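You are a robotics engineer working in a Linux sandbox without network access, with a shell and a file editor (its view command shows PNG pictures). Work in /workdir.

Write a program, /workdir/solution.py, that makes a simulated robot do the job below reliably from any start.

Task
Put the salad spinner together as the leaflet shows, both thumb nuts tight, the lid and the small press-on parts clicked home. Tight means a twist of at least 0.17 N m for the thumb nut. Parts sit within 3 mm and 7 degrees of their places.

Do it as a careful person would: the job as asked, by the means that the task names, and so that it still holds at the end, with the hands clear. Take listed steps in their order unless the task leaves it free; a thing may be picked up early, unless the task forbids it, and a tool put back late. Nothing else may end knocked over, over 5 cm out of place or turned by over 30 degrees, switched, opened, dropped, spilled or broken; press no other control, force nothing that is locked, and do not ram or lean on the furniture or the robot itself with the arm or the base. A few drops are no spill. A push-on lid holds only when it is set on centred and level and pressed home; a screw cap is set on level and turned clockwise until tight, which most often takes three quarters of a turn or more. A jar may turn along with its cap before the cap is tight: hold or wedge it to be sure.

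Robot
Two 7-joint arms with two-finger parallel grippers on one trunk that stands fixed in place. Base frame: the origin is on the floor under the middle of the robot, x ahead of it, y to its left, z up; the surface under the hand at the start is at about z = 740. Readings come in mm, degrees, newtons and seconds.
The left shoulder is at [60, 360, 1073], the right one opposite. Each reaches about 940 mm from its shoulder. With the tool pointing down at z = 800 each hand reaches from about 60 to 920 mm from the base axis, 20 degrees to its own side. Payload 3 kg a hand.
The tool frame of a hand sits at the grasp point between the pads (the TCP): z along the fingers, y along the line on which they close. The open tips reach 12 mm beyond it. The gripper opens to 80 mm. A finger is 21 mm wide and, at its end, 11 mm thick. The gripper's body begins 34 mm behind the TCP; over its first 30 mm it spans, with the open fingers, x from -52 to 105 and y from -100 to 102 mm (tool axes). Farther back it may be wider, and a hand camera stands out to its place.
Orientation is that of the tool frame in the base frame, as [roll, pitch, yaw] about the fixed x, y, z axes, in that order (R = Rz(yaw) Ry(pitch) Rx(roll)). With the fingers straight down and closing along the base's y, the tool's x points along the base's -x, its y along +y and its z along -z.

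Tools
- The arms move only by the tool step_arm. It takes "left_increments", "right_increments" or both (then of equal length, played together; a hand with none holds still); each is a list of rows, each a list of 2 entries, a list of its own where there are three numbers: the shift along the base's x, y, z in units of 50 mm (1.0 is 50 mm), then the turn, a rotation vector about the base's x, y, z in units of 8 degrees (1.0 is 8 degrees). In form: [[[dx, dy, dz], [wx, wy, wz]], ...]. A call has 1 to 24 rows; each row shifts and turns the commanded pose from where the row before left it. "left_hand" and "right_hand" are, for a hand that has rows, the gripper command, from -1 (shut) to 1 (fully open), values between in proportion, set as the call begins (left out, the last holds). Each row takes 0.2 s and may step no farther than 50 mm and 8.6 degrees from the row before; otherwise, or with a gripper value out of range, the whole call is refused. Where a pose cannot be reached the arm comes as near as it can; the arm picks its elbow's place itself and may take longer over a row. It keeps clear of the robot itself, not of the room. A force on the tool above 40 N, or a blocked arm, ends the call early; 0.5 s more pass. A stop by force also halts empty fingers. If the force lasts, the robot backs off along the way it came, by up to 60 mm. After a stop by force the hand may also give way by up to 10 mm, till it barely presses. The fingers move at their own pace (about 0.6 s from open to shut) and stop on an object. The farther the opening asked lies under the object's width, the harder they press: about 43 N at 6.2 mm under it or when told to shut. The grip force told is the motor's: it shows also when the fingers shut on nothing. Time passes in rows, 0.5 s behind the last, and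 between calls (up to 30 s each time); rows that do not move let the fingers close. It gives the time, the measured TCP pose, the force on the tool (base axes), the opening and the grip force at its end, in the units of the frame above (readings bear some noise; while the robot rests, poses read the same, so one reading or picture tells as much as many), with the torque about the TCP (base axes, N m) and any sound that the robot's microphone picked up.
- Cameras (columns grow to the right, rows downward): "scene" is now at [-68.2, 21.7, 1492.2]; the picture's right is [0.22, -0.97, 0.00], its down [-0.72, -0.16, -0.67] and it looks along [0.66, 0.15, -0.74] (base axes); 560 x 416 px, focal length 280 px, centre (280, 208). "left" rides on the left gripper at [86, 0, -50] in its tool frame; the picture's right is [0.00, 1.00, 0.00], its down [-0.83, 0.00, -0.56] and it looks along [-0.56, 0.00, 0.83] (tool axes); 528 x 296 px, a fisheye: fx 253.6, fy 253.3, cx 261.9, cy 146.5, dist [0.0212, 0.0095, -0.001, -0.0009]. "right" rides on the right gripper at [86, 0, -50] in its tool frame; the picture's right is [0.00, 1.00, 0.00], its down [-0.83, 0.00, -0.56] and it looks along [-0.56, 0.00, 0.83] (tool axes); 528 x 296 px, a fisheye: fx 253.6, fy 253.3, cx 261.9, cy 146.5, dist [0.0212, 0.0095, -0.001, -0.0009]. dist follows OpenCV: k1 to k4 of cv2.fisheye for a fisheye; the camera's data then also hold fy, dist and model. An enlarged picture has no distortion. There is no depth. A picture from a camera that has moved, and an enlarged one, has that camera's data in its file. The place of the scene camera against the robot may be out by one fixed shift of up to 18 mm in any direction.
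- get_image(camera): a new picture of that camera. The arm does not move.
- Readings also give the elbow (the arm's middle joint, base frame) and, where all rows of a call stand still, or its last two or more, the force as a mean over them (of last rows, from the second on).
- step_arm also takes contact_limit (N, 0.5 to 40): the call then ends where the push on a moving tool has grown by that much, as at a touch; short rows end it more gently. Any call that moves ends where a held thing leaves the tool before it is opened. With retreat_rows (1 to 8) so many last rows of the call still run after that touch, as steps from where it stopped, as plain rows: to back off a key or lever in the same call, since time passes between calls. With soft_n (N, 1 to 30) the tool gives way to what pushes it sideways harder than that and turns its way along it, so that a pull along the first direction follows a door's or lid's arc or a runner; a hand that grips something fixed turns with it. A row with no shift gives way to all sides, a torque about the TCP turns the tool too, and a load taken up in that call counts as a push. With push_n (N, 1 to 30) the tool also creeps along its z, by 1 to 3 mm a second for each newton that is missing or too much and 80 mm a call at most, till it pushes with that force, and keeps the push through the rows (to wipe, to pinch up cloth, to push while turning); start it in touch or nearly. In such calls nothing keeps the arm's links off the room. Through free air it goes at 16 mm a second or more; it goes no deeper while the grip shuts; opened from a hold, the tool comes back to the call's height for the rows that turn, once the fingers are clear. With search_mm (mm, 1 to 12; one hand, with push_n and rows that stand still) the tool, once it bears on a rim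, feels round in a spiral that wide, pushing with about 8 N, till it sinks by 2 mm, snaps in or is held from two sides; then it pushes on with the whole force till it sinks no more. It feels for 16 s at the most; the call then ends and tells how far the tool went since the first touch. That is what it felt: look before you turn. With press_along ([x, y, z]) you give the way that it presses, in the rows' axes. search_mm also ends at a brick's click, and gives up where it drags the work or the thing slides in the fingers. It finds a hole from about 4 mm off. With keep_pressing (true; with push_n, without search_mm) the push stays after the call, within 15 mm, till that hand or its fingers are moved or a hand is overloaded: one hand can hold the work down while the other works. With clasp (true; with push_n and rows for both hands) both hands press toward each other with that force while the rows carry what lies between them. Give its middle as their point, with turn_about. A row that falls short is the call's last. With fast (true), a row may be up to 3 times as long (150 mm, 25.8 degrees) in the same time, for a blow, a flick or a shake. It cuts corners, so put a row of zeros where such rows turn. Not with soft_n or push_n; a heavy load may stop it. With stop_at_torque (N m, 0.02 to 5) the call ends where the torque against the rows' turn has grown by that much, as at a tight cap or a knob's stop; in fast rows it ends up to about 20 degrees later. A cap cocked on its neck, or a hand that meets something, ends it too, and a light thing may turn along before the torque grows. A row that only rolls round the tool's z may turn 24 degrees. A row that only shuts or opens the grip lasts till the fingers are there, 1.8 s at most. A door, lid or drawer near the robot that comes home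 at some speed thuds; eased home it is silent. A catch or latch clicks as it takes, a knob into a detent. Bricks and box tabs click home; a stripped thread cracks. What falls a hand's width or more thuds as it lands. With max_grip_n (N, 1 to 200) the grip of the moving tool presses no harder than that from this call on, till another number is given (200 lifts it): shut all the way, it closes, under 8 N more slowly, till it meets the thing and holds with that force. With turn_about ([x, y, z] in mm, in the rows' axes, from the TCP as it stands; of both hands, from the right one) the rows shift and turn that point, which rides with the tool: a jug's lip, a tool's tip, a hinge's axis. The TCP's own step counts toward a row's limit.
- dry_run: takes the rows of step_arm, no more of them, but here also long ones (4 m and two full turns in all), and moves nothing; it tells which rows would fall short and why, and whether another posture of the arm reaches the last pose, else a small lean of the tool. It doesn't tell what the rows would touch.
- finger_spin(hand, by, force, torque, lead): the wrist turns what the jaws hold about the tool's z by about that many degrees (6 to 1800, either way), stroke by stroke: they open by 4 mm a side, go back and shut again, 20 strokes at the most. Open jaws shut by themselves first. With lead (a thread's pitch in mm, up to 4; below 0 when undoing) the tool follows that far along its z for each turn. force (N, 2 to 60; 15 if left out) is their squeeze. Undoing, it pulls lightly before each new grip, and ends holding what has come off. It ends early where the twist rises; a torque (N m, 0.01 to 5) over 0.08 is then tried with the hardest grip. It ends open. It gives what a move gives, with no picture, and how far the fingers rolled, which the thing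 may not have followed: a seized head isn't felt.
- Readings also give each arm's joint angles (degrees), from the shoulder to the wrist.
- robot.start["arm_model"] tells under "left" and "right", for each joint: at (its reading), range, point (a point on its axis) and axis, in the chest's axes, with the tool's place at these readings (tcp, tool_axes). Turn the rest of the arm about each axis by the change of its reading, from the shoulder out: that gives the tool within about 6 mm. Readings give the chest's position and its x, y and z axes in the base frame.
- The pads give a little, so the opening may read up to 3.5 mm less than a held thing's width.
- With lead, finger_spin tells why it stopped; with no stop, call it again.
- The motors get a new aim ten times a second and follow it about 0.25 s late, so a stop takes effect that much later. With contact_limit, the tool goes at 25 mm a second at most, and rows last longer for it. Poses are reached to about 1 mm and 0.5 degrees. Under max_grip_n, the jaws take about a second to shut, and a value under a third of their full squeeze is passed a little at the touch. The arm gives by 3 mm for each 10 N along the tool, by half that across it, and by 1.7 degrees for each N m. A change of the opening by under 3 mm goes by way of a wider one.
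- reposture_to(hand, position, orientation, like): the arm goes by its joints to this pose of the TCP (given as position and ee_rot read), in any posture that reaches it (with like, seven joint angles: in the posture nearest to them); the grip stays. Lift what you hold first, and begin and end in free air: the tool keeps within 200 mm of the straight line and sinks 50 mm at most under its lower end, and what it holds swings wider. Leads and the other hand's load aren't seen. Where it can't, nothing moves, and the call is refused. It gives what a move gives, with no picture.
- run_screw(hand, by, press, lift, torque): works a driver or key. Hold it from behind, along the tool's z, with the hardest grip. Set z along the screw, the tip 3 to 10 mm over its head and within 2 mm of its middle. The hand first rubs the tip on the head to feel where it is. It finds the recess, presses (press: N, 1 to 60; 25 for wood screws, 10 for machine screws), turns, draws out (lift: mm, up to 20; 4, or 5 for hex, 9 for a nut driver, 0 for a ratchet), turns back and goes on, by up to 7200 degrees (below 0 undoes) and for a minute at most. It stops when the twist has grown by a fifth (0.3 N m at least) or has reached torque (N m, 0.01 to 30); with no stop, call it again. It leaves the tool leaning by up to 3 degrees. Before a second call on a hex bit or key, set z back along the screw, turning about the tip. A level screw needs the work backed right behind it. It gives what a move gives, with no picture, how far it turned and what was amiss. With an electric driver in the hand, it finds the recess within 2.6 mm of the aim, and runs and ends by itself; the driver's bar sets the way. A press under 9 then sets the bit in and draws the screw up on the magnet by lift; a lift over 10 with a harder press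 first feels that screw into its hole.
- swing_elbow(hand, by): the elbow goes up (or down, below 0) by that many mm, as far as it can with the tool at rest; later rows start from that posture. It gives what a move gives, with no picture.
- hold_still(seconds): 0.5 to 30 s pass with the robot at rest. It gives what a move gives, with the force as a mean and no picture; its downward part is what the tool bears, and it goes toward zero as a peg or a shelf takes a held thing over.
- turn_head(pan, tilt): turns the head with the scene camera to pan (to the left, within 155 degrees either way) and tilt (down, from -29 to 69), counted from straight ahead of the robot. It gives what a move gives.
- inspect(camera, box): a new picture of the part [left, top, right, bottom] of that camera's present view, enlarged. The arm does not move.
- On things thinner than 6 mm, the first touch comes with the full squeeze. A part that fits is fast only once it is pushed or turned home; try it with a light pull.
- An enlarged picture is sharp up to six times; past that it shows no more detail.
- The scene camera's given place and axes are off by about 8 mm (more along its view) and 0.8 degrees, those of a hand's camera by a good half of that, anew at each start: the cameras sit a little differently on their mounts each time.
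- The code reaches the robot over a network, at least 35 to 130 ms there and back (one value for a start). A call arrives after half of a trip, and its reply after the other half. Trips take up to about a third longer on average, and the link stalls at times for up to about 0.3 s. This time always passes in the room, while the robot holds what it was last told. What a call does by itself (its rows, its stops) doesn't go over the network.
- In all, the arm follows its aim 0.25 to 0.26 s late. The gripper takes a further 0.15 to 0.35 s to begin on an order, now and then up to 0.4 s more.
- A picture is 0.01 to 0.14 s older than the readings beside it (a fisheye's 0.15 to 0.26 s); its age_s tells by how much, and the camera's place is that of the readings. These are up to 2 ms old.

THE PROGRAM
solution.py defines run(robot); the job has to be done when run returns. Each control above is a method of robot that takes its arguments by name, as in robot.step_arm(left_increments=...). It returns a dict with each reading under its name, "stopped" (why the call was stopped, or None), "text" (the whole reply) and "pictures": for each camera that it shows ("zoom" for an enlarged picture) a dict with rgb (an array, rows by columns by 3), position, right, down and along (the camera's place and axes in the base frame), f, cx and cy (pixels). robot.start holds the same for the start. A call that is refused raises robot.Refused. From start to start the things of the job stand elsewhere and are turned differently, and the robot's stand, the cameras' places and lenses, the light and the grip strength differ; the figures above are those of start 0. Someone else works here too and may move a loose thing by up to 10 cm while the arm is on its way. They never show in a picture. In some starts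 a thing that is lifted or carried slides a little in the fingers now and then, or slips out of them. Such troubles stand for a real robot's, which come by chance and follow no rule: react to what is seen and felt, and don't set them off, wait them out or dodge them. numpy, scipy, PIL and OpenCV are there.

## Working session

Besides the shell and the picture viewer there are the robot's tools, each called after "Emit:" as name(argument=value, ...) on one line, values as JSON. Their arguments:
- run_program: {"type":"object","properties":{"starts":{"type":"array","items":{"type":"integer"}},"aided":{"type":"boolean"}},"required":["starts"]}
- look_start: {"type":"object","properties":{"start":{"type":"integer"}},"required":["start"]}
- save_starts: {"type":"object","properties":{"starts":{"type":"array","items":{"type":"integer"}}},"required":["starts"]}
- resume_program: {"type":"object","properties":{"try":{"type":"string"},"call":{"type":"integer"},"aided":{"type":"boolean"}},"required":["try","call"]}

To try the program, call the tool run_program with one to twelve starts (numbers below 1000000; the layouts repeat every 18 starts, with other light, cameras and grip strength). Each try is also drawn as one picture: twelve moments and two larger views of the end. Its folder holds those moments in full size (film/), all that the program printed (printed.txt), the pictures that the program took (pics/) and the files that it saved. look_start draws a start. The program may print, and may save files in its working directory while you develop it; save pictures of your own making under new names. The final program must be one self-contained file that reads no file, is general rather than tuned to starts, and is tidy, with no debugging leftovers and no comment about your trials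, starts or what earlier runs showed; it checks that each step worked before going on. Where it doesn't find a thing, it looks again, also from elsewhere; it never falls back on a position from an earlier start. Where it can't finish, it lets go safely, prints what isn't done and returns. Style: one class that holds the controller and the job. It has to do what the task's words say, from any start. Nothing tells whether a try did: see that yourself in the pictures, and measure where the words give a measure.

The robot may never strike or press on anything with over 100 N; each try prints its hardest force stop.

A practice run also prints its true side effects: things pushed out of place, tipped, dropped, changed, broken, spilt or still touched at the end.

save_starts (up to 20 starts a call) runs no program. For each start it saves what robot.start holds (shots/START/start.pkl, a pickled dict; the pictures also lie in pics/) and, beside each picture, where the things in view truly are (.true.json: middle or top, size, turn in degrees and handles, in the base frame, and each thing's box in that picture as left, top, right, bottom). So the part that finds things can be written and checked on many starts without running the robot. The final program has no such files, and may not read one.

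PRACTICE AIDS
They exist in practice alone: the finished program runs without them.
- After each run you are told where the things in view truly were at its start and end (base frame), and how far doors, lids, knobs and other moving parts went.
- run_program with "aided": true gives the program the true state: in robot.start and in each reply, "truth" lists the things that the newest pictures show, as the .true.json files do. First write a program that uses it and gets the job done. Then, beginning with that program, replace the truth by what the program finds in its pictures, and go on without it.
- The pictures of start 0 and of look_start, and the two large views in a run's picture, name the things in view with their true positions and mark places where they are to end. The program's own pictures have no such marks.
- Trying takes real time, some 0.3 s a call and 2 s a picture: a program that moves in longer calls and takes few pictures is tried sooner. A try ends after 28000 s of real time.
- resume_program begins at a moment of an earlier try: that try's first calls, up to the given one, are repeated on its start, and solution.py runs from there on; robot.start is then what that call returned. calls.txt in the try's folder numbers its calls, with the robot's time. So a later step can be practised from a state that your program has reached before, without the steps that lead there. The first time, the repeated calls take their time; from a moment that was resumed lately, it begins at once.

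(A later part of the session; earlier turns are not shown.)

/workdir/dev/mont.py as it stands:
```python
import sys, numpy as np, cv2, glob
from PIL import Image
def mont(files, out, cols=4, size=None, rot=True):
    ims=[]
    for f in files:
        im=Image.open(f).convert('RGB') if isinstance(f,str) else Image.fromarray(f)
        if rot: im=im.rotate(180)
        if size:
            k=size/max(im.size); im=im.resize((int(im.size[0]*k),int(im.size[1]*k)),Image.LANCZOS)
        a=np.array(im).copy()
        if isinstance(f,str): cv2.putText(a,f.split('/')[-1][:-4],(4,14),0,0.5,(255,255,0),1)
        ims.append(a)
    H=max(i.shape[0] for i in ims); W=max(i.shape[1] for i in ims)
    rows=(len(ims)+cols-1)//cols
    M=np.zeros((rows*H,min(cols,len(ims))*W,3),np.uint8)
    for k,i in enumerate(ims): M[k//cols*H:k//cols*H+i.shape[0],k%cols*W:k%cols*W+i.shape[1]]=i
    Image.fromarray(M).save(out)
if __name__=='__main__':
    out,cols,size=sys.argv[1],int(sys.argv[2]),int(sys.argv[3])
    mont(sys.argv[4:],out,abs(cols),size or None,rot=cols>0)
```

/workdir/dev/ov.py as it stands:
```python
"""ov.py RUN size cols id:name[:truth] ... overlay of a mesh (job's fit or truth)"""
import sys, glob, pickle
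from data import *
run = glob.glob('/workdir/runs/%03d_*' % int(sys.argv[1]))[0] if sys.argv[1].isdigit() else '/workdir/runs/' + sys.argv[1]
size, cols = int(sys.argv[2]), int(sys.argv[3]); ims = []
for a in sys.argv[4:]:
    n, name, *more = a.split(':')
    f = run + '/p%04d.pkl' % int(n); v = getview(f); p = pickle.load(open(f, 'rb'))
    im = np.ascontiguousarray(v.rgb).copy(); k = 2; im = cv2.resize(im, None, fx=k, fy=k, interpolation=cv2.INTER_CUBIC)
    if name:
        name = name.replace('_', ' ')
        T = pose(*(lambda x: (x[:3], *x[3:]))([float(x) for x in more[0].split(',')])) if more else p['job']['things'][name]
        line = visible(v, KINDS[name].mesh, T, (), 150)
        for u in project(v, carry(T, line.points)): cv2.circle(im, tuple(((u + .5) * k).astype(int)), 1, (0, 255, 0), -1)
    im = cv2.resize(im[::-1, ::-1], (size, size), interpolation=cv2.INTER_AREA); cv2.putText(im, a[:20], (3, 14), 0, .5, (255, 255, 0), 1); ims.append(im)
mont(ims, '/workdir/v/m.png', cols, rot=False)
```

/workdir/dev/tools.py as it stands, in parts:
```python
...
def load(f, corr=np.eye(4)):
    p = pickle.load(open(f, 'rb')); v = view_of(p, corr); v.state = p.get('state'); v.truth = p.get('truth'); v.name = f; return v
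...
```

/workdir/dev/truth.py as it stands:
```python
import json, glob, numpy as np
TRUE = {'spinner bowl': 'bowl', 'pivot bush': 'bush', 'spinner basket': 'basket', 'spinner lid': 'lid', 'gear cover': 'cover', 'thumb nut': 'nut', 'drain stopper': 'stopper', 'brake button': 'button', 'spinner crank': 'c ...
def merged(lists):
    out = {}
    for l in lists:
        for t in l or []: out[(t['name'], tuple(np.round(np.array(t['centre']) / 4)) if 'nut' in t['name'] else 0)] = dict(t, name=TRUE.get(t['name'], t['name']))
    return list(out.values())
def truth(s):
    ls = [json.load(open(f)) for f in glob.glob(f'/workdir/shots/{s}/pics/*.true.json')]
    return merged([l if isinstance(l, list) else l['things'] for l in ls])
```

```bash
cd /workdir; python dev/lg.py 039_3 160-190 | cut -c1-170
```

```text
#162 l travel<fetch [593.1 -180.7 950.1] [-179.8 -0.1 48.7] F [0.1 0.7 -0.5] w 38.8 
#163 l travel<fetch [588.3 -180.6 820] [180 0.2 48.8] F [0.8 0.2 1.7] w 38.8 
#164 l travel<fetch [589.8 -180.5 796.4] [-179.9 0.2 48.8] F [-0.1 -0.3 0.6] w 38.8 
#165 locate small gear [590.2 -179.7 744 30.4] moved [0.2 0.3 0 0 0 -59.6] score 0.51 276 
#166 l sink<grasp [589.9 -179.6 764.8] [179.8 -0.2 48.3] F [-0.2 -0.5 0] w 38.8 
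#167 l sink<grasp [589.5 -179.2 758.5] [179.8 -0.2 48.3] F [-0.7 0.7 0.6] w 38.8 
#168 l squeeze<close_on [590 -178.9 758.7] [-179.8 0.2 48.3] F [-0.3 0 1] w 28.2 
#169 l travel<bring [589.5 -179 789.1] [-179.8 0.2 48.3] F [0.2 -0.4 -0.5] w 28.2 
#170 l travel<bring [586.1 152.1 954.9] [-179.9 -0.1 63.3] F [0.1 -0.3 0.4] w 28.2 
#171 l travel<bring [588.2 150.5 938.7] [179.8 0.3 62.9] F [0.6 0.1 -0.1] w 28.2 
#172 l travel<bring [591.4 152 896.5] [-179.6 0.2 62.9] F [-0.1 0.1 -0.8] w 28.2 
#173 locate small gear [591.2 150.3 881.7 44.7 -0.1 0.2] moved [-0.5 -1 -0 0.1 -0.1 -0.3] score 0.60 250 
#173 locate lid [588.7 151.8 828 45.8] moved [0.3 0.3 0 0.] score 0.62 297 
#173 locate lid [588.7 151.8 828 45.8] moved [0 -1.6 0 0 0 36.] score 0.62 297 
#173 locate detail basket [588.6 152.5 749.6 -1.4] moved [-0.4 1.5 0 0 0 -43.4] score 0.73 400 
#174 l sink<bring [590.3 153 871.7] [-179.6 0.2 17.2] F [0.4 0.6 -0.6] w 28.2 
#176 l sink<work_in [589.9 154.7 868.7] [-179.8 0.5 16.6] F [-0.2 -0.2 0.5] w 28.2 TOUCH3 
#177 l sink<work_in [590 154.6 868.7] [-179.8 0.5 16.6] F [-0.5 0.7 0.8] w 28.2 TOUCH3 
#178 l work_in<insert [599.6 160.1 868] [-178 0.8 18.4] F [-3.2 3.3 8.2] w 28.3 {'the left tool went since the first touch': [9.6 5.5 -0.7]} 
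#179 l work_in<insert [601 159.7 868.1] [-177.8 0.4 18.3] F [3.9 0.9 4.7] w 28.2 
#180 l sink<work_in [600.4 159.4 868.2] [-178.5 0.5 17.8] F [0.7 0.1 1] w 28.2 TOUCH3 
#181 l work_in<insert [602.4 153.2 862.4] [-179 1 19.5] F [0.7 0.3 8.3] w 28.2 {'the left tool went since the first touch': [2.2 -6.2 -5.7]} 
#182 l work_in<insert [602.9 153.7 862.6] [-179.1 1.2 19.3] F [2.2 0.6 4.9] w 28.2 
#183 l sink<work_in [599.4 153.9 863.9] [-179.5 0.3 18.5] F [-0.3 -0.1 0.1] w 28.2 TOUCH4 
#184 l work_in<insert [600.3 153.3 862.2] [-179.7 0.1 18.5] F [-0.1 -0.9 3] w 28.2 
#185 l sink<work_in [597.9 154.3 862.1] [-179.8 -0.1 17.5] F [0.5 0.6 0.6] w 28.2 TOUCH3 
#186 l squeeze<let_go [597.9 154.2 862.1] [-179.8 -0.1 17.5] F [-0.1 0.9 0.9] w 35.9 
#187 l check<insert [599.7 154.1 907.2] [-179.8 -0.1 17.5] F [-1 -0.2 0.1] w 35.9 
#188 locate small gear [589.8 148.5 833.5 -1.4] moved [1.3 -4.1 -12 0.] score 0.00 0 
#188 FAILED small gear the small gear does not sit at home [([600 152 850] [845 855] -2 0)] 
#188 INSERT small gear 
#188 FAILED small gear there is no room to take the small gear [([600 152 850] [845 855] -2 0)] 
#188 INSERT small gear 
#188 FAILED small gear there is no room to take the small gear [([600 152 850] [845 855] -2 0)] 
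#188 INSERT small gear 
#188 FAILED small gear there is no room to take the small gear [([600 152 850] [845 855] -2 0)] 
#190 cpu 128.31619698 
```

```bash
cd /workdir/dev; export OMP_NUM_THREADS=1 OPENBLAS_NUM_THREADS=1; python - <<'E'
import pickle
for n in (173,188):
    p=pickle.load(open(f'/workdir/runs/039_start3/p{n:04d}.pkl','rb'))
    for t in p['truth']:
        if t['name'] in ('spinner bowl','spinner basket','spinner lid','small gear'): print(n,t['name'],t['centre'],t['yaw'],t['tilt'],t['foot_top_z'])
E
python ov.py 039_start3 450 2 173:basket 188:lid; cat data.py
```

```text
173 spinner bowl [591.0, 149.0, 790.0] 46.0 0 [740.0, 840.0]
173 spinner basket [588.0, 152.0, 802.0] -95.0 0 [749.0, 855.0]
173 small gear [591.0, 151.0, 887.0] 45.0 0 [882.0, 892.0]
173 spinner lid [588.0, 152.0, 866.0] 46.0 0 [827.0, 904.0]
188 spinner bowl [584.0, 156.0, 790.0] 39.0 0 [740.0, 840.0]
188 spinner basket [582.0, 159.0, 802.0] -98.0 0 [749.0, 854.0]
188 small gear [600.0, 152.0, 850.0] -2.0 0 [845.0, 855.0]
188 spinner lid [582.0, 159.0, 866.0] 39.0 0 [827.0, 904.0]
import pickle, glob, sys, time
from lib import *
from truth import merged, TRUE
from tools import draw
from mont import mont
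np.set_printoptions(precision=2, suppress=True, linewidth=190)
def show(T): return np.r_[T[:3, 3], Rotation.from_matrix(T[:3, :3]).as_euler('ZYX', degrees=True)]
OFF = {'bowl': (0, -4.4), 'cover': (15, -7.6), 'crank': (15.5, 0)}
def true_pose(t):
    P = pose((*t['centre'][:2], t['foot_top_z'][0]), t['yaw'])
    return P @ pose((-np.array(OFF.get(t['name'], (0, 0)) + (0,))))
def getview(f, corr=None):
    p = pickle.load(open(f, 'rb')); h = p['hand']
    v = view_of(p, (corr[h] if corr else p.get('corr', np.eye(4)))); v.hand = h; v.truth = p['truth']; s = p['state']
    v.tool = pose(s[h + '_position'], *s[h + '_ee_rot'][::-1]); v.opening = s[h + '_gripper_width']; v.blinds = fingers(v.tool, v.opening); v.name = f; return v
RUNS = sorted(glob.glob('/workdir/runs/01[78]_*'), key=lambda r: int(r.split('start')[1]))
def dataset(r, calibrated=True):
    corr = pickle.load(open(r + '/cal.pkl', 'rb')) if calibrated else None
    vs = [getview(f, corr) for f in sorted(glob.glob(r + '/p????.pkl'))]
    return Record(over=vs[:4] + vs[8:14], cover=vs[4:8], lid=vs[14:], truth=merged([v.truth for v in vs]), name=r.split('start')[1])
```

View /workdir/v/m.png

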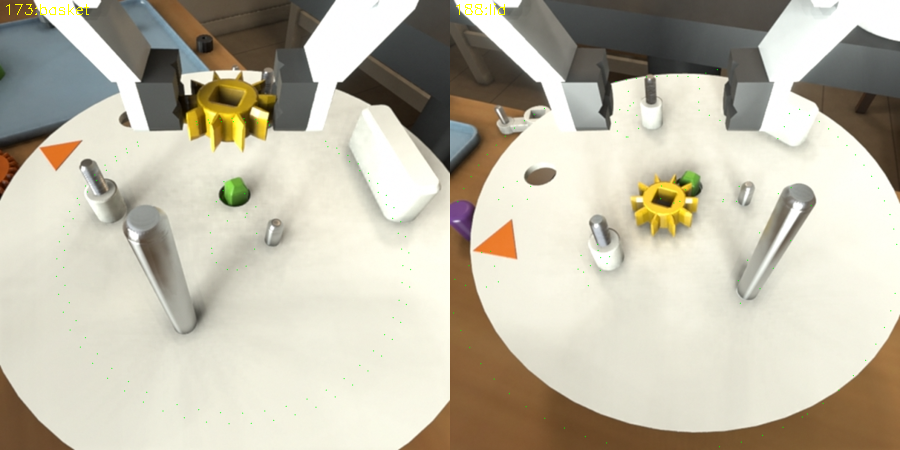

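```bash
cd /workdir; grep -h -E '^#(174|175|176|177) ' runs/039_start3/log.txt | cut -c1-150; sed -n 172,180p runs/039_start3/calls.txt | cut -c1-260; for s in 0 4 8 11; do echo == $s; python dev/lg.py 039_$s '/settle<bring|work_in|INSERT' | sed -e 's/F \[[^]]*\]//; s/ w [0-9.]*//' | cut -c1-120 | awk '{printf "%s | ", $0} /INSERT/{print ""}' | cut -c1-900 | sed -n 5,8p; done
```

```text
#174 317s l  sink<bring<insert<insert<assemble<run<ru [590.3, 153.0, 871.7] [-179.6, 0.2, 17.2] F [0.4, 0.6, -0.6] M [0.02, -0.03, 0.02] w 28.2 
#175 318s l  settle<bring<insert<insert<assemble<run< [589.8, 153.3, 871.1] [-179.9, 0.6, 16.7] F [0.0, -0.4, 0.4] M [0.02, -0.05, -0.02] w 28.2 
#176 319s l  sink<work_in<insert<insert<assemble<run< [589.9, 154.7, 868.7] [-179.8, 0.5, 16.6] F [-0.2, -0.2, 0.5] M [0.05, -0.01, 0.01] w 28.2 {'sto
#177 320s l  sink<work_in<insert<insert<assemble<run< [590.0, 154.6, 868.7] [-179.8, 0.5, 16.6] F [-0.5, 0.7, 0.8] M [0.01, 0.01, -0.04] w 28.2 {'stop
172 314.0 s step_arm
173 314.1 s inspect
174 317.1 s step_arm
175 317.9 s step_arm
176 319.1 s step_arm
177 320.2 s step_arm
178 337.4 s step_arm
179 341.2 s step_arm
180 342.5 s step_arm
== 0
#161 l settle<bring [562.4 289.3 870.8] [179.8 1 132.6]   | #162 l settle<bring [561.2 288.8 871] [-179.8 0.7 132.6]   | #163 l sink<work_in [562.4 288.8 859.6] [180 0.5 132.5]  TOUCH4  | #166 INSERT idler gear  | 
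#184 l sink<work_in [543.4 309.2 866.9] [-180 0.2 39.2]  TOUCH3  | #187 INSERT large gear  | 
#204 l sink<work_in [568.8 346.4 877.8] [-179.4 -0.8 55.1]  TOUCH17  | #207 INSERT cover  | 
#225 l sink<work_in [563.8 288 892] [-179.9 16 -96.9]  TOUCH14  | #226 l sink<work_in [563.7 288.1 891.5] [-179.6 15.9 -96.8]  TOUCH3  | #227 l sink<work_in [563.7 287.5 891.2] [-179.6 15.8 -96.9]  TOUCH2  | #228 l sink<work_in [563.8 287.4 891.3] [180 16 -97.1]  TOUCH2  | #229 l sink<work_in [563.6 287.9 891.1] [-179.6 15.8 -97]  TOUCH3  | #269 INSERT cover  | 
== 4
#141 l settle<bring [708 192.4 872.3] [179.9 0.8 -166.5]   | #142 l sink<work_in [708.2 193.1 860.3] [179.8 0.8 -166]  TOUCH4  | #145 INSERT idler gear  | 
#188 l settle<bring [692.1 174 875.3] [-179.5 0.4 -22]   | #189 l sink<work_in [692.3 173.6 872.2] [180 0.5 -21.7]  TOUCH3  | #190 l sink<work_in [692.3 174.1 871.8] [180 0.6 -21.7]  TOUCH2  | #193 INSERT large gear  | 
#210 l sink<work_in [651.8 198 933.4] [-179.6 -0.5 59.9]  TOUCH4  | #211 l sink<work_in [652.3 198.4 877.4] [-179.7 -0.3 60.3]  TOUCH15  | #214 INSERT cover  | 
#232 l sink<work_in [708.6 194 877.8] [-180 -15.7 -140]  TOUCH17  | #235 INSERT nut 1  | 
== 8
#210 l settle<bring [634.9 200.8 891.3] [179.5 -0.1 109.4]   | #211 l settle<bring [635 201.9 889.8] [179.5 -0.1 109.4]   | #212 l sink<work_in [634.9 201.6 860.3] [179.6 -0.1 109.5]   | #219 INSERT small gear  | 
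#256 INSERT small gear  | 
#271 l settle<bring [571.7 175.2 871.4] [-179.8 0.5 72.2]   | #272 l sink<work_in [571.7 175.6 862] [179.6 0.4 72.5]  TOUCH4  | #275 INSERT idler gear  | 
#313 l sink<work_in [591.9 154.7 866.7] [179.6 0.2 -109.7]   | #316 INSERT large gear  | 
== 11
#128 l settle<bring [677.4 222.6 871.7] [179.8 -0.4 11.9]   | #129 l settle<bring [676.2 222.6 870.9] [179.8 -0.9 11.9]   | #130 l sink<work_in [676.8 222.2 859.7] [179.8 -0.4 11.9]  TOUCH4  | #133 INSERT idler gear  | 
#149 l sink<work_in [695.3 243.7 866.8] [-179.9 0.4 -6.4]   | #152 INSERT large gear  | 
#192 l sink<work_in [735.9 224.6 876.9] [179.7 0.2 -10]  TOUCH17  | #195 INSERT cover  | 
#209 l sink<work_in [678.3 221.7 876.9] [-179.9 8.1 167.6]  TOUCH17  | #212 INSERT nut 1  | 
```

```bash
cd /workdir; ls runs/039_start11 | grep -v '\.pkl'; python dev/lg.py 039_11 '/roll<screw_on|roll<tighten|FITTED|INSERT nut' | sed -e 's/l roll<//; s/ w [0-9.]*//; s/{.stopped.*grew/STOP/' | cut -c1-130 | sed -n 8,75p
```

```text
calls.txt
film.png
log.txt
printed.txt
solution.py
#212 INSERT nut 1 
#232 screw_on [625.6 220 880.9] [179.9 0.1 -14.1] F [-1.5 0.8 5.1] M [0.02 0.08 0.04] 
#240 screw_on [626.4 218.6 882.5] [179.8 -0.1 -14.2] F [0.1 -1.8 4.6] M [-0.05 0.08 0] 
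#248 screw_on [626 216.4 881.7] [179.8 -0.3 -14.3] F [-0.2 -1.6 4.5] M [0.02 0.06 -0.02] 
#256 screw_on [625.6 213.8 880.4] [179.9 -0.3 -14.5] F [1.1 -2.3 2.9] M [0.06 -0.11 0] 
#264 screw_on [625 213.3 880.4] [179.8 0.1 -14.5] F [-1.6 1.3 5.8] M [-0.01 0.04 0.02] 
#272 screw_on [625.4 210.4 879.7] [179.7 -0.2 -14.7] F [2.4 -2.7 4.6] M [0 0.09 -0.03] 
#280 screw_on [624.2 209 878.8] [179.8 -0.1 -15.2] F [-0.5 -1.2 5] M [0.01 0.05 0.02] 
#288 screw_on [623.7 208.8 878.9] [179.8 0.2 -6.4] F [0.8 -1 0.7] M [0 0 0.05] STOP by the amount asked'} 
#298 tighten [624 208.1 877.5] [179.9 0 -108.9] F [-5.1 0.8 11.5] M [-0.03 0.08 0.11] 
#299 tighten [624.3 208.1 877.1] [-179.9 0 -113] F [-6.6 0.6 12.5] M [0.01 0.08 0.04] 
#300 tighten [624.4 208 876.7] [-179.9 -0.2 -117] F [-6.6 1.7 13] M [0.03 0.07 0.12] 
#301 tighten [624 208 876.3] [-179.9 0 -120.9] F [-6.5 1.8 13.7] M [0.01 0.12 0.15] 
#302 tighten [624.1 208 876.1] [-179.8 0 -124.9] F [-7.1 1.1 14.1] M [0.03 0.11 0.16] 
#303 tighten [624.2 208 875.9] [179.9 0.2 -128.8] F [-7.9 2 15] M [-0.01 0.03 0.2] 
#304 tighten [624.5 208.1 875.5] [-179.9 0.2 -132.6] F [-7.2 2.3 14.2] M [0.01 0.1 0.19] 
#305 tighten [624.6 208.3 875.3] [-179.8 0 -136.7] F [-7 2 14] M [0 0.02 0.25] 
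#306 tighten [624.8 208.3 875] [-179.9 0.2 -140.5] F [-6.5 0.7 16.4] M [0.03 0.12 0.24] 
#314 screw_on [624.4 206.7 878] [-179.9 0.1 -105.8] F [-0.8 -0.5 0.6] M [-0.05 0.07 -0.04] STOP by the amount asked'} 
#322 tighten [624.6 206.9 878.3] [-179.9 0.2 -108.5] F [-6.6 3.6 12.1] M [0.03 0.1 0.18] 
#323 tighten [624.2 206.6 877.9] [-179.9 0.3 -112.5] F [-7.2 3 13.5] M [0.11 0.12 0.22] 
#324 tighten [624.5 207 877.2] [-179.7 0 -116.5] F [-7.2 0.7 13.8] M [0.05 0.04 0.18] 
#325 tighten [624.1 206.8 876.5] [-179.9 -0.2 -120.9] F [-6.8 2.4 13.6] M [0.04 0.06 0.13] 
#326 tighten [624.4 206.8 875.9] [-179.8 0 -125] F [-9.6 1.2 13.3] M [0 0.02 0.09] 
#335 screw_on [626.3 207.8 877.7] [179.8 0.1 -107.1] F [-0.7 -2.1 -0.4] M [-0.02 -0.02 -0.03] STOP by the amount asked'} 
#343 tighten [627.2 207.8 878.2] [180 0.1 -109] F [-5.1 1.6 11.7] M [0.04 0.05 0.14] 
#344 tighten [627 207.6 877.5] [-179.9 0.2 -112.6] F [-5.7 1.5 13.2] M [0.07 0.09 0.25] 
#345 tighten [627 207.4 876.8] [180 0 -116.8] F [-5.8 1.9 13.7] M [0.05 0.05 0.17] 
#346 tighten [626.7 207.6 876.3] [-179.7 0.1 -120.7] F [-5.8 2.1 13.8] M [0.06 0.1 0.12] 
#347 tighten [626.8 207.6 875.5] [-179.7 0 -124.7] F [-5.4 0.3 12.5] M [0.03 0.1 0.1] 
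#355 screw_on [628.9 208.4 878.6] [179.7 0.3 -107.3] F [-1.6 -2.1 0.1] M [0.02 -0.06 -0.01] STOP by the amount asked'} 
#363 tighten [629.9 208.6 877.8] [179.9 0 -108.6] F [-6.1 1.2 10.8] M [0.01 0.04 0.16] 
#364 tighten [629.4 208.3 877.4] [-179.9 0.2 -112.4] F [-5.5 1.6 12.6] M [0.06 0.06 0.27] 
#365 tighten [629.2 208.4 876.7] [-180 0.1 -116.6] F [-6.4 1.1 12.4] M [0.05 0.05 0.17] 
#366 tighten [629.4 208.5 876] [179.9 -0.1 -120.7] F [-6.1 1.5 14.7] M [0.03 0.02 0.17] 
#367 tighten [629.2 208.4 875.4] [-179.9 0.1 -124.8] F [-6.4 2.1 13.4] M [0.02 0.09 0.12] 
#375 screw_on [630.5 208.6 878.1] [-179.8 0 -105.8] F [0.6 -1.7 1.5] M [0.06 -0.03 -0.1] STOP by the amount asked'} 
#383 tighten [630.5 207.7 877.6] [-179.9 0 -108.5] F [-7.5 -0.3 12.7] M [0.04 0.08 0.22] 
#384 tighten [630.6 207.9 877.2] [-179.7 0.1 -112.3] F [-5.7 1.9 13.1] M [0.01 0.1 0.23] 
#385 tighten [630.5 208 876.5] [180 -0.1 -116.7] F [-8.6 1.2 14.1] M [0.01 0.08 0.14] 
#386 tighten [630.6 208.1 876] [-179.9 0 -120.4] F [-8 1.8 12] M [0.04 0.05 0.16] 
#387 tighten [630.5 207.8 875.4] [-179.7 0.2 -124.4] F [-6.4 2.9 14] M [0.06 0.1 0.14] 
#395 screw_on [631.5 208.3 878.1] [179.9 0.3 -105.5] F [1.4 0.3 -0.7] M [-0.01 0 0.04] STOP by the amount asked'} 
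#403 tighten [632.1 208.4 878.4] [-179.8 -0.2 -108.2] F [-5.5 0.6 11.1] M [0.02 0.07 0.2] 
#404 tighten [632 208.6 877.8] [-179.9 0.3 -112.5] F [-7.6 0.5 12.3] M [0.03 0.1 0.18] 
#405 tighten [632 208.6 877.1] [-179.9 0.2 -116.5] F [-5.5 0.8 12.4] M [0.01 0.08 0.13] 
#406 tighten [632 208.4 876.6] [-179.9 0.1 -120.5] F [-7.4 0.6 13.2] M [0.04 0.09 0.11] 
#407 tighten [631.8 208.5 876] [-179.9 0 -124.6] F [-6.9 2.9 14.3] M [0.02 0.05 0.1] 
#415 screw_on [632.4 208.6 878.3] [179.8 -0.2 -105.7] F [-0.3 0.5 -0.6] M [0 0.04 -0.08] STOP by the amount asked'} 
#423 tighten [632 207.2 877.3] [180 -0.2 -108.2] F [-5.2 0.2 9.9] M [0.02 0.05 0.19] 
#424 tighten [631.9 207.4 876.9] [-179.8 -0.1 -112.2] F [-6.6 0.4 13.3] M [0.02 0.1 0.2] 
#425 tighten [631.8 207.1 876] [-179.9 0.4 -116.4] F [-5.4 0.5 12.8] M [0.07 0.08 0.23] 
#426 tighten [631.7 207.2 875.7] [-179.9 0.3 -120.2] F [-6.3 2.4 12.7] M [0.08 0.06 0.14] 
#427 tighten [631.8 207.4 875.5] [-179.9 0.3 -124.4] F [-6.2 1.3 13.5] M [0.03 0.03 0.14] 
#428 tighten [631.8 207.5 875.5] [-179.9 0.3 -128.4] F [-7.1 1.6 14.6] M [0.07 0.04 0.13] 
#429 tighten [631.9 207.6 875.5] [-179.9 0.3 -132.2] F [-7.1 0.2 16.4] M [0.06 0.07 0.16] 
#430 tighten [631.9 208.1 875.2] [-179.9 0.2 -136.3] F [-8.2 1.1 15.7] M [0.04 0.05 0.18] 
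#431 tighten [632 208.2 875.3] [-179.9 0.2 -140.2] F [-6.4 0.5 15.2] M [0.05 0.05 0.29] 
#432 tighten [632 208.3 875.2] [-179.9 0.1 -143.9] F [-7.8 -0.3 16.5] M [-0.01 0.08 0.32] 
#433 tighten [632.2 208.4 875.2] [-180 0.2 -148.2] F [-7.6 3.6 15.4] M [0.01 0.09 0.28] 
#436 FITTED nut 1 clicked False [633.2 208.5 862 -106.2] [([633 209 868] [861 875] 69 0) ([409 -119 747] [740 754] 90 0)] 
#436 INSERT nut 2 
#463 screw_on [712.5 168.9 881.3] [179.5 0.5 -6.4] F [-0.7 0.2 5.4] M [0.1 0.08 0] 
#471 screw_on [712.5 168.5 881.5] [-179.9 0.3 -6.4] F [-3.6 1.5 4.1] M [-0.03 0.03 -0.05] 
#479 screw_on [713.6 167.3 881.9] [180 -0.2 -6.8] F [3.1 0.3 3] M [0 0.01 0] 
#488 screw_on [714.2 166 881.3] [-179.8 -0.1 -6.6] F [1.5 0.6 4.8] M [0.03 0.08 -0.03] 
#496 screw_on [713.6 166 880.3] [-180 0 -6.5] F [-0.6 0.4 3.2] M [0 0.04 0] 
#504 screw_on [715.1 164.5 879.5] [179.8 0 -6.9] F [2.1 -1 4.8] M [0.14 -0.02 -0.02] 
```

```bash
cd /workdir/dev; cat > nuts.py <<'E'
import pickle,glob,sys,re
import numpy as np
run=f'/workdir/runs/{sys.argv[1].replace("_","_start")}'
lines=open(run+'/log.txt').read().split('\n')
tw={}
for l in lines:
    m=re.match(r'#(\d+) .*roll<(tighten|screw_on).*?\[([^]]*)\] \[([^]]*)\] F \[([^]]*)\] M \[([^]]*)\]',l)
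    if m: tw[int(m[1])]=(m[2][0],float(m[3].split(',')[2]),float(m[6].split(',')[2]),float(m[5].split(',')[2]),float(m[4].split(',')[2]))
last=0
for f in sorted(glob.glob(run+'/p????.pkl')):
    n=int(f[-8:-4]); seg=[v for k,v in tw.items() if last<k<n]; last=n
    if not seg and n<min(tw)-12: continue
    if n>max(tw)+25: break
    p=pickle.load(open(f,'rb')); T=p['truth'] or []
    lid=[t for t in T if t['name']=='spinner lid']; nuts=[t for t in T if t['name']=='thumb nut' and t['centre'][2]>800]
    if not lid: continue
    print(n,'lid',[int(x) for x in lid[0]['centre'][:2]],int(lid[0]['yaw']),'nuts',[(int((t['yaw']-lid[0]['yaw'])%360),int(t['foot_top_z'][0])) for t in nuts],' '.join(f'{int(100*v[2])}' for v in seg if v[0]=='t'), ('z %.1f-%.1f'%(seg[0][1],seg[-1][1]) if seg else ''), ('s to %d'%seg[0][4] if seg and seg[0][0]=='s' else ''))
E
python nuts.py 039_11; grep -h 'finger_force\|gripper' ../runs/039_start11/printed.txt | head -3
```

```text
229 lid [678, 222] 2 nuts [(86, 885)]   
237 lid [677, 222] 2 nuts [(179, 867)]  z 880.9-880.9 s to -14
245 lid [678, 221] 3 nuts [(267, 866)]  z 882.5-882.5 s to -14
253 lid [677, 219] 3 nuts [(357, 865)]  z 881.7-881.7 s to -14
261 lid [676, 217] 3 nuts [(86, 864)]  z 880.4-880.4 s to -14
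269 lid [676, 216] 3 nuts [(176, 864)]  z 880.4-880.4 s to -14
277 lid [676, 213] 3 nuts [(265, 863)]  z 879.7-879.7 s to -14
285 lid [676, 212] 3 nuts [(354, 862)]  z 878.8-878.8 s to -15
293 lid [675, 212] 3 nuts [(92, 861)]  z 878.9-878.9 s to -6
311 lid [677, 211] 3 nuts [(73, 861)] 11 4 12 15 16 20 19 25 24 z 877.5-875.0 
319 lid [676, 213] 5 nuts [(70, 861)]  z 878.0-878.0 s to -105
331 lid [677, 213] 5 nuts [(70, 861)] 18 22 18 13 9 z 878.3-875.9 
340 lid [679, 211] 2 nuts [(70, 861)]  z 877.7-877.7 s to -107
352 lid [680, 210] 2 nuts [(70, 861)] 14 25 17 12 10 z 878.2-875.5 
360 lid [681, 213] 3 nuts [(70, 861)]  z 878.6-878.6 s to -107
372 lid [682, 212] 3 nuts [(69, 861)] 16 27 17 17 12 z 877.8-875.4 
380 lid [683, 214] 5 nuts [(70, 861)]  z 878.1-878.1 s to -105
392 lid [683, 214] 5 nuts [(69, 861)] 22 23 14 16 14 z 877.6-875.4 
400 lid [684, 214] 5 nuts [(69, 861)]  z 878.1-878.1 s to -105
412 lid [684, 213] 5 nuts [(69, 861)] 20 18 13 11 10 z 878.4-876.0 
420 lid [684, 213] 5 nuts [(69, 861)]  z 878.3-878.3 s to -105
436 lid [685, 213] 5 nuts [(64, 861)] 19 20 23 14 14 13 16 18 28 32 28 z 877.3-875.2 
445 lid [685, 213] 5 nuts [(64, 861)]   
456 lid [685, 213] 5 nuts [(64, 861), (327, 885)]   
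468 lid [685, 213] 5 nuts [(64, 861), (76, 867)]  z 881.3-881.3 s to -6
476 lid [685, 212] 5 nuts [(64, 861), (175, 866)]  z 881.5-881.5 s to -6
484 lid [685, 211] 4 nuts [(65, 861), (275, 865)]  z 881.9-881.9 s to -6
493 lid [686, 210] 4 nuts [(64, 861), (16, 864)]  z 881.3-881.3 s to -6
501 lid [686, 210] 4 nuts [(65, 861), (116, 864)]  z 880.3-880.3 s to -6
509 lid [686, 208] 5 nuts [(64, 861), (214, 863)]  z 879.5-879.5 s to -6
518 lid [687, 207] 5 nuts [(64, 861), (315, 862)]  z 880.1-880.1 s to -6
526 lid [687, 207] 5 nuts [(64, 861), (53, 862)]  z 878.0-878.0 s to -7
534 lid [691, 207] 2 nuts [(64, 861), (331, 861)]  z 878.8-878.8 s to 168
550 lid [698, 211] -4 nuts [(64, 861), (316, 861)] 8 3 12 12 13 14 15 13 15 z 877.6-875.3 
558 lid [696, 211] -2 nuts [(64, 861), (315, 861)]  z 877.8-877.8 s to -107
571 lid [698, 212] -3 nuts [(64, 861), (314, 861)] 19 18 15 12 11 14 z 877.7-875.4 
579 lid [696, 210] 0 nuts [(64, 861), (312, 861)]  z 877.9-877.9 s to -108
593 lid [706, 215] -8 nuts [(64, 861), (311, 861)] 22 16 8 20 16 16 10 z 878.2-875.8 
601 lid [703, 213] -4 nuts [(64, 861), (313, 861)]  z 877.8-877.8 s to -107
614 lid [704, 212] -3 nuts [(64, 861), (312, 861)] 16 20 18 17 11 z 878.2-875.8 
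622 lid [703, 211] 0 nuts [(64, 861), (312, 861)]  z 877.7-877.7 s to -108
634 lid [703, 211] 0 nuts [(64, 861), (311, 861)] 12 18 19 20 13 z 879.0-876.6 
642 lid [702, 210] 1 nuts [(64, 861), (312, 861)]  z 878.4-878.4 s to -106
654 lid [703, 210] 1 nuts [(64, 861), (311, 861)] 18 20 15 13 11 z 878.6-876.2 
662 lid [702, 210] 2 nuts [(64, 861), (311, 861)]  z 878.0-878.0 s to -107
676 lid [708, 212] -2 nuts [(64, 861), (310, 861)] 18 16 14 14 11 5 14 z 877.9-875.5 
683 lid [708, 212] -2 nuts [(64, 861), (310, 861)]   
693 lid [778, 140] -146 nuts [(64, 879), (311, 885)]   
```

```bash
cd /workdir/dev; for s in 0 4 8; do echo == $s; python nuts.py 039_$s | grep -v 's to -[0-9]\{1,2\}$' | cut -c1-130; done; python - <<'E'
import pickle,glob
for r in sorted(glob.glob('/workdir/runs/039_*')):
    out=[]
    for f in sorted(glob.glob(r+'/p????.pkl')):
        p=pickle.load(open(f,'rb'))
        if 'left' in p['job']['held']: out.append((p['job']['held']['left'].name[:5],p['state']['left_finger_force']))
    print(r[-10:],out[:3],out[-3:])
E
```

```text
== 0
350 lid [562, 290] 83 nuts [(233, 886)]   
427 lid [561, 280] 79 nuts [(234, 861)]  z 878.1-878.1 s to -109
438 lid [561, 280] 79 nuts [(214, 861)] 14 20 21 27 26 35 z 877.3-877.0 
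443 lid [561, 280] 79 nuts [(214, 861)]   
453 lid [561, 280] 79 nuts [(265, 885), (214, 861)]   
462 lid [561, 280] 79 nuts [(74, 867), (214, 861)]  z 882.4-882.4 s to 67
470 lid [563, 279] 77 nuts [(241, 866), (214, 861)]  z 883.3-883.3 s to 68
479 lid [564, 279] 76 nuts [(42, 866), (214, 861)]  z 883.2-883.2 s to 62
487 lid [564, 279] 75 nuts [(203, 865), (215, 861)]  z 882.4-882.4 s to 63
495 lid [564, 278] 75 nuts [(3, 865), (214, 861)]  z 882.8-882.8 s to 62
503 lid [565, 278] 71 nuts [(167, 864), (215, 861)]  z 882.0-882.0 s to 62
511 lid [565, 278] 71 nuts [(321, 863), (215, 861)]  z 879.6-879.6 s to 57
520 lid [566, 278] 71 nuts [(117, 863), (214, 861)]  z 879.8-879.8 s to 57
528 lid [567, 278] 69 nuts [(273, 862), (214, 861)]  z 879.4-879.4 s to 56
537 lid [567, 278] 69 nuts [(67, 862), (214, 861)]  z 878.3-878.3 s to 56
545 lid [567, 277] 68 nuts [(269, 861), (215, 861)]  z 877.9-877.9 s to 103
561 lid [568, 279] 67 nuts [(244, 861), (214, 861)] 6 13 20 21 23 22 17 19 30 27 33 z 878.6-877.1 
566 lid [568, 279] 67 nuts [(244, 861), (214, 861)]   
== 4
271 lid [710, 194] 175 nuts [(75, 886)]   
345 lid [708, 195] 170 nuts [(80, 861)]  z 878.8-878.8 s to -109
360 lid [709, 196] 169 nuts [(57, 861)] 9 7 13 18 21 21 23 28 30 z 878.4-877.1 
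367 lid [709, 196] 169 nuts [(57, 861)]   
377 lid [709, 196] 169 nuts [(57, 861), (313, 886)]   
540 lid [710, 199] 169 nuts [(57, 861), (317, 861)]  z 878.4-878.4 s to 37
555 lid [710, 199] 169 nuts [(57, 861), (294, 861)] 7 9 10 17 17 18 25 28 27 28 z 878.1-876.5 
562 lid [710, 199] 169 nuts [(57, 861), (294, 861)]   
571 lid [710, 199] 169 nuts [(57, 861), (294, 861)]   
576 lid [710, 199] 169 nuts [(57, 861), (294, 861)]   
== 8
377 lid [573, 176] -95 nuts [(226, 884)]   
455 lid [574, 177] -95 nuts [(206, 861)] 5 13 17 20 24 33 40 z 879.3-879.1 
461 lid [574, 177] -95 nuts [(206, 861)]   
483 lid [574, 177] -95 nuts [(206, 861)]   
494 lid [574, 177] -95 nuts [(206, 861), (267, 886)]   
585 lid [555, 158] -105 nuts [(207, 861), (272, 861)]  z 878.8-878.8 s to 59
596 lid [555, 157] -105 nuts [(207, 861), (250, 861)] 12 8 16 26 28 36 z 878.5-878.5 
604 lid [555, 157] -105 nuts [(207, 861), (250, 861)]   
616 lid [555, 157] -105 nuts [(207, 861), (250, 861)]   
039_start0 [('bush', 43.1), ('baske', 43.3), ('lid', 43.3)] [('crank', 42.6), ('cap', 42.7), ('grip', 42.9)]
039_start1 [('bush', 21.6), ('baske', 22.1), ('lid', 22.6)] [('baske', 22.1), ('lid', 22.6), ('small', 21.5)]
39_start11 [('bush', 27.9), ('baske', 27.5), ('lid', 28.0)] [('nut 1', 27.9), ('nut 2', 27.9), ('nut 2', 28.0)]
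39_start14 [] []
039_start2 [('bush', 35.1), ('baske', 34.8), ('lid', 35.4)] [('baske', 34.8), ('lid', 35.4), ('small', 34.7)]
039_start3 [('bush', 26.3), ('baske', 25.8), ('lid', 26.3)] [('baske', 25.8), ('lid', 26.3), ('small', 25.8)]
039_start4 [('bush', 37.8), ('baske', 38.1), ('lid', 37.9)] [('crank', 38.4), ('cap', 38.1), ('grip', 38.2)]
039_start5 [('bush', 41.1), ('baske', 40.9), ('lid', 40.7)] [('baske', 40.9), ('lid', 40.7), ('small', 41.5)]
039_start6 [] []
039_start8 [('bush', 45.2), ('baske', 45.5), ('baske', 45.3)] [('crank', 45.0), ('cap', 44.9), ('grip', 44.7)]
```

```bash
cd /workdir; for s in 0 4 8; do echo == $s; python dev/lg.py 039_$s '/roll<tighten' | sed -e 's/l roll<tighten//; s/ w [0-9.]*//' | awk 'NR%3==0' | cut -c1-100; done; python dev/lg.py 039_11 535-549 572-592 '/roll<tighten' | sed -e 's/l roll<tighten//; s/ w [0-9.]*//' | awk 'NR%2==0'; python dev/lg.py 039_11 662-700 | cut -c1-150
```

```text
== 0
#432  [550.7 227.8 877.2] [-179.8 -0.2 -116.7] F [-4.3 -1.8 15.6] M [-0.02 -0.02 0.21] 
#435  [550.7 228 877] [-179.9 0 -128.3] F [-6.1 -1.2 13.8] M [0.04 -0.05 0.35] 
#550  [618.8 281.3 878.5] [-180 0 -109.4] F [-2.3 1.5 13.5] M [0 0.07 0.2] 
#553  [619 281.4 878.2] [-179.8 0 -121.3] F [-2.4 1.7 13.8] M [0.04 0.18 0.22] 
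#556  [618.8 281.4 877.2] [-179.8 0 -133.1] F [-2.4 -0.2 14.2] M [0.08 0.15 0.3] 
== 4
#351  [759.5 185.2 878.1] [-179.8 0.3 -115.8] F [-5.3 1.6 13.9] M [0.01 0.09 0.13] 
#354  [759.5 185.7 877.8] [-179.4 0.1 -127.4] F [-3.5 1.4 14.5] M [0.04 0.04 0.21] 
#357  [760 185.4 877.1] [-179.9 0.2 -139.5] F [-2.5 1.3 14.1] M [0.04 0.07 0.3] 
#545  [694.9 249.8 877.6] [179.7 0 93.4] F [-2.7 2.5 14.1] M [0.01 0.14 0.1] 
#548  [695.4 249.7 877.4] [179.6 -0.2 81.8] F [-3.3 2 15.2] M [0.04 0.09 0.18] 
#551  [695.7 249.7 876.8] [179.6 -0.3 69.9] F [-1.5 0.5 14] M [-0.01 0.05 0.27] 
== 8
#448  [577.1 227.6 879.2] [180 -0.1 -115.5] F [-6.8 0.2 14.3] M [-0.02 0.17 0.17] 
#451  [577.2 227.9 879.2] [-179.8 0 -127.1] F [-5.8 -0.3 15.2] M [-0.02 0.07 0.33] 
#589  [503 145.9 878.5] [179.9 0.2 -172.9] F [-4.2 2.6 14.9] M [0.03 0.14 0.08] 
#592  [503.1 146.2 878.5] [179.9 0.3 175.4] F [-4.7 2.9 14.8] M [0.02 0.05 0.28] 
#538  [716.5 160.6 877.2] [-179.9 -0.3 -114.6] F [-5.6 2.1 11.9] M [0.04 0.09 0.03] 
#540  [716.9 160.6 876.5] [-179.8 -0.3 -122.3] F [-6.9 0.9 14.8] M [0.02 0.14 0.12] 
#542  [717.2 160.9 876] [-179.7 -0.2 -130.4] F [-5.6 2.3 15.7] M [0.09 0.11 0.14] 
#544  [717.2 161.6 875.7] [-179.9 0 -138.1] F [-4.7 3.7 13.6] M [0.11 0.15 0.13] 
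#582  [719.7 161.7 878.2] [179.9 -0.1 -110.2] F [-4.2 1.3 9] M [0.02 0.13 0.22] 
#584  [721.4 163 878.1] [-179.8 0.1 -118.3] F [-3.4 4.3 12.8] M [0.08 0.06 0.08] 
#586  [721.5 162.9 877.3] [-179.8 0.2 -126.3] F [-3.7 3.1 14.2] M [0.11 0.04 0.16] 
#588  [721 162.9 875.8] [-179.9 0.2 -134.3] F [-5.3 4 13.8] M [0.09 0.06 0.1] 
#662 locate lid [702.4 209.5 828 2.5] moved [-0.6 -0.4 0 0 0 1.2] score 0.69 178 
#662 locate nut 1 [728 163.7 861.8 2.5] moved [-0.3 -0.8 -4.2 0.] score 0.70 338 
#663 l regrip<screw_on [728.7 163.4 878.2] [-179.9 0 -106.6] F [0.8 -0.9 0.3] w 32.6 
#664 l squeeze<close_on [728.2 163.2 878.2] [-179.8 0 -106.5] F [-2.6 0.1 0.8] w 20.4 
#665 l roll<tighten [728.3 163.1 877.9] [-179.7 0.1 -109.8] F [-4.9 1.3 10.3] M [0.02 0.12 0.18] w 20.4 
#666 l roll<tighten [729.1 163.8 877.8] [-179.8 0 -114] F [-6.3 2.3 13.5] M [0.02 0.17 0.16] w 20.7 
#667 l roll<tighten [729.3 163.5 877.5] [-179.8 0 -118] F [-5.4 2.6 13.1] M [0.07 0.14 0.14] w 20.8 
#668 l roll<tighten [728.8 164 876.8] [-179.9 0.2 -122] F [-5.1 3 13.4] M [0.09 0.01 0.14] w 20.9 
#669 l roll<tighten [728.8 163.9 876.5] [180 0.2 -126] F [-4.9 2.9 13.5] M [0.11 0.06 0.11] w 20.9 
#670 l roll<tighten [729.1 163.5 875.8] [-180 0.2 -130] F [-5.7 2 13.1] M [0.04 0.07 0.05] w 20.9 
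#671 l roll<tighten [728.9 163.4 875.5] [179.9 0.1 -134.2] F [-6.6 2.2 14.1] M [0.07 0.05 0.14] w 20.9 
#672 l squeeze<let_go [728.2 164 875.1] [-180 0.2 -134.1] F [0.5 0 -0.2] w 32.4 
#673 l regrip<screw_on [728.4 163.9 882.5] [-180 0.2 -134.6] F [-0.6 0 0.7] w 32.4 
#674 l roll<regrip [728.8 163.5 882.8] [-179.9 0.1 -105.8] F [0 0 0.2] M [0 -0.01 -0.01] w 32.4 
#675 l regrip<screw_on [728.7 163.2 882.7] [-179.9 0.1 -106.2] F [0.6 0.2 0.8] w 32.4 
#676 locate lid [707.6 211.8 828 3.2] moved [5.2 2.3 0 0 0 0.7] score 0.55 188 
#676 locate lid [707.6 211.8 828 3.3] moved [-27 -4.3 0 0 0 36.7] score 0.57 184 
#676 locate nut 1 [734.7 166.1 862.7 3.2] moved [0.5 -1.1 -3.3 0.] score 0.29 339 
#676 FAILED nut 2 the nut 2 is not on its stud [([656 214 868] [861 875] 62 0) ([730 166 868] [861 875] -52 0)] 
#676 INSERT nut 2 
#676 PLAN nut 2 [729 164 859.1 -25.2 0.3 0.2] cost 2 ('left' array([729  163.9 878.6 34.8 0  180.]) (0 4) None) 
#677 l travel<fetch [728.5 163.3 912.8] [-179.9 0.1 -106.2] F [0.7 -0.4 -1.3] w 32.4 
#678 l travel<fetch [728.7 163.6 949.8] [179.8 0 67.2] F [-0.4 0.5 -0.2] w 32.4 
#679 l travel<fetch [728.6 164 949.3] [-180 -0.3 34.5] F [0 -0.2 -0.1] w 32.4 
#680 l swing_elbow lift_elbow<travel [728.5 163.3 949.3] [179.9 -0.2 34.7] F [0.1 -1.3 0.2] w 32.4 
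#681 l travel<fetch [728.8 164.3 935] [-179.9 0.1 34.7] F [-0.4 1.1 1.2] w 32.4 
#682 l travel<fetch [729.1 163.1 917.6] [-179.9 0.2 34.7] F [0.1 -0.7 1.5] w 32.4 
#683 locate nut 1 [726.8 164.2 859 -26.5 2.2 -1.7] moved [-2.2 0.1 -0.1 -0.8 2.6 -1.3] score 0.55 223 
#685 l sink<grasp [728 164 883.8] [-179.9 0 33.2] F [0.1 0.1 -0.9] w 32.4 
#686 l sink<grasp [727.9 164.4 877.7] [-179.9 0 33.7] F [-0.4 0.4 0] w 32.4 
#687 l squeeze<close_on [727.8 164.2 878.8] [-179.9 0 33.7] F [-0.2 -0.1 0.3] w 20.8 
#688 l travel<bring [728.2 164.6 907.9] [179.7 0.2 33.7] F [0.1 0.4 -6.6] w 20.9 
#689 l travel<bring [731.9 167 954.9] [179.2 -2.4 -147.4] F [0.4 0 -6] w 20.9 
#690 l travel<bring [731.6 167.3 954.2] [179 -2.5 -106.8] F [-0.6 1.1 -5.9] w 20.9 
#691 l travel<bring [734.6 167.8 940.5] [179.2 -3 -106.2] F [0.6 0.3 -5.6] w 20.9 
#692 l travel<bring [733.5 166.6 904.7] [179.2 -2.3 -106.7] F [0.5 -0.2 -6.1] w 20.9 
#693 locate nut 1 [733 165.8 885.3 -166.9 0.7 -0.8] moved [-0.8 -0.8 0.4 0.7 -0.2 -0.] score 0.52 265 
#693 locate lid [705.8 202.8 828 2.8] moved [-1.7 -9 0 0 0 -0.5] score 0.13 196 
#693 locate lid [721 206.7 828 -8.1] moved [-18.1 -11.7 0 0 0 24.7] score 0.12 232 
#693 FAILED nut 2 the spinner is no longer where it was [([821 169 888] [879 896] -82 7) ([732 163 894] [885 902] 165 7)] 
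#694 l travel<put_down [733.3 166.7 934.1] [179.1 -2.3 -106.7] F [0 -0.1 -5.4] w 20.9 
#695 l travel<put_down [691.4 -42.3 955.2] [-179.9 -2 88] F [-0.4 -0.5 -6.1] w 21 
#696 l travel<put_down [688.8 -41 907.7] [179.8 -2.3 87.7] F [-0.1 -0.1 -5.8] w 21 
#697 l travel<put_down [689.3 -41.4 906.4] [180 -2.6 87.2] F [-0.2 -0.1 -5.7] w 20.9 TOUCH1 
#698 l travel<put_down [689.1 -40.9 936.3] [180 -2.6 87.2] F [0.3 -1.2 -6.3] w 20.9 
#699 l travel<put_down [528.7 80.3 955.2] [-179.9 -2.6 89.3] F [0 0.1 -6.6] w 21 
#700 l travel<put_down [530.7 78.4 912.2] [179.8 -2.6 89.2] F [-0.7 -0.5 -6.8] w 21 
```

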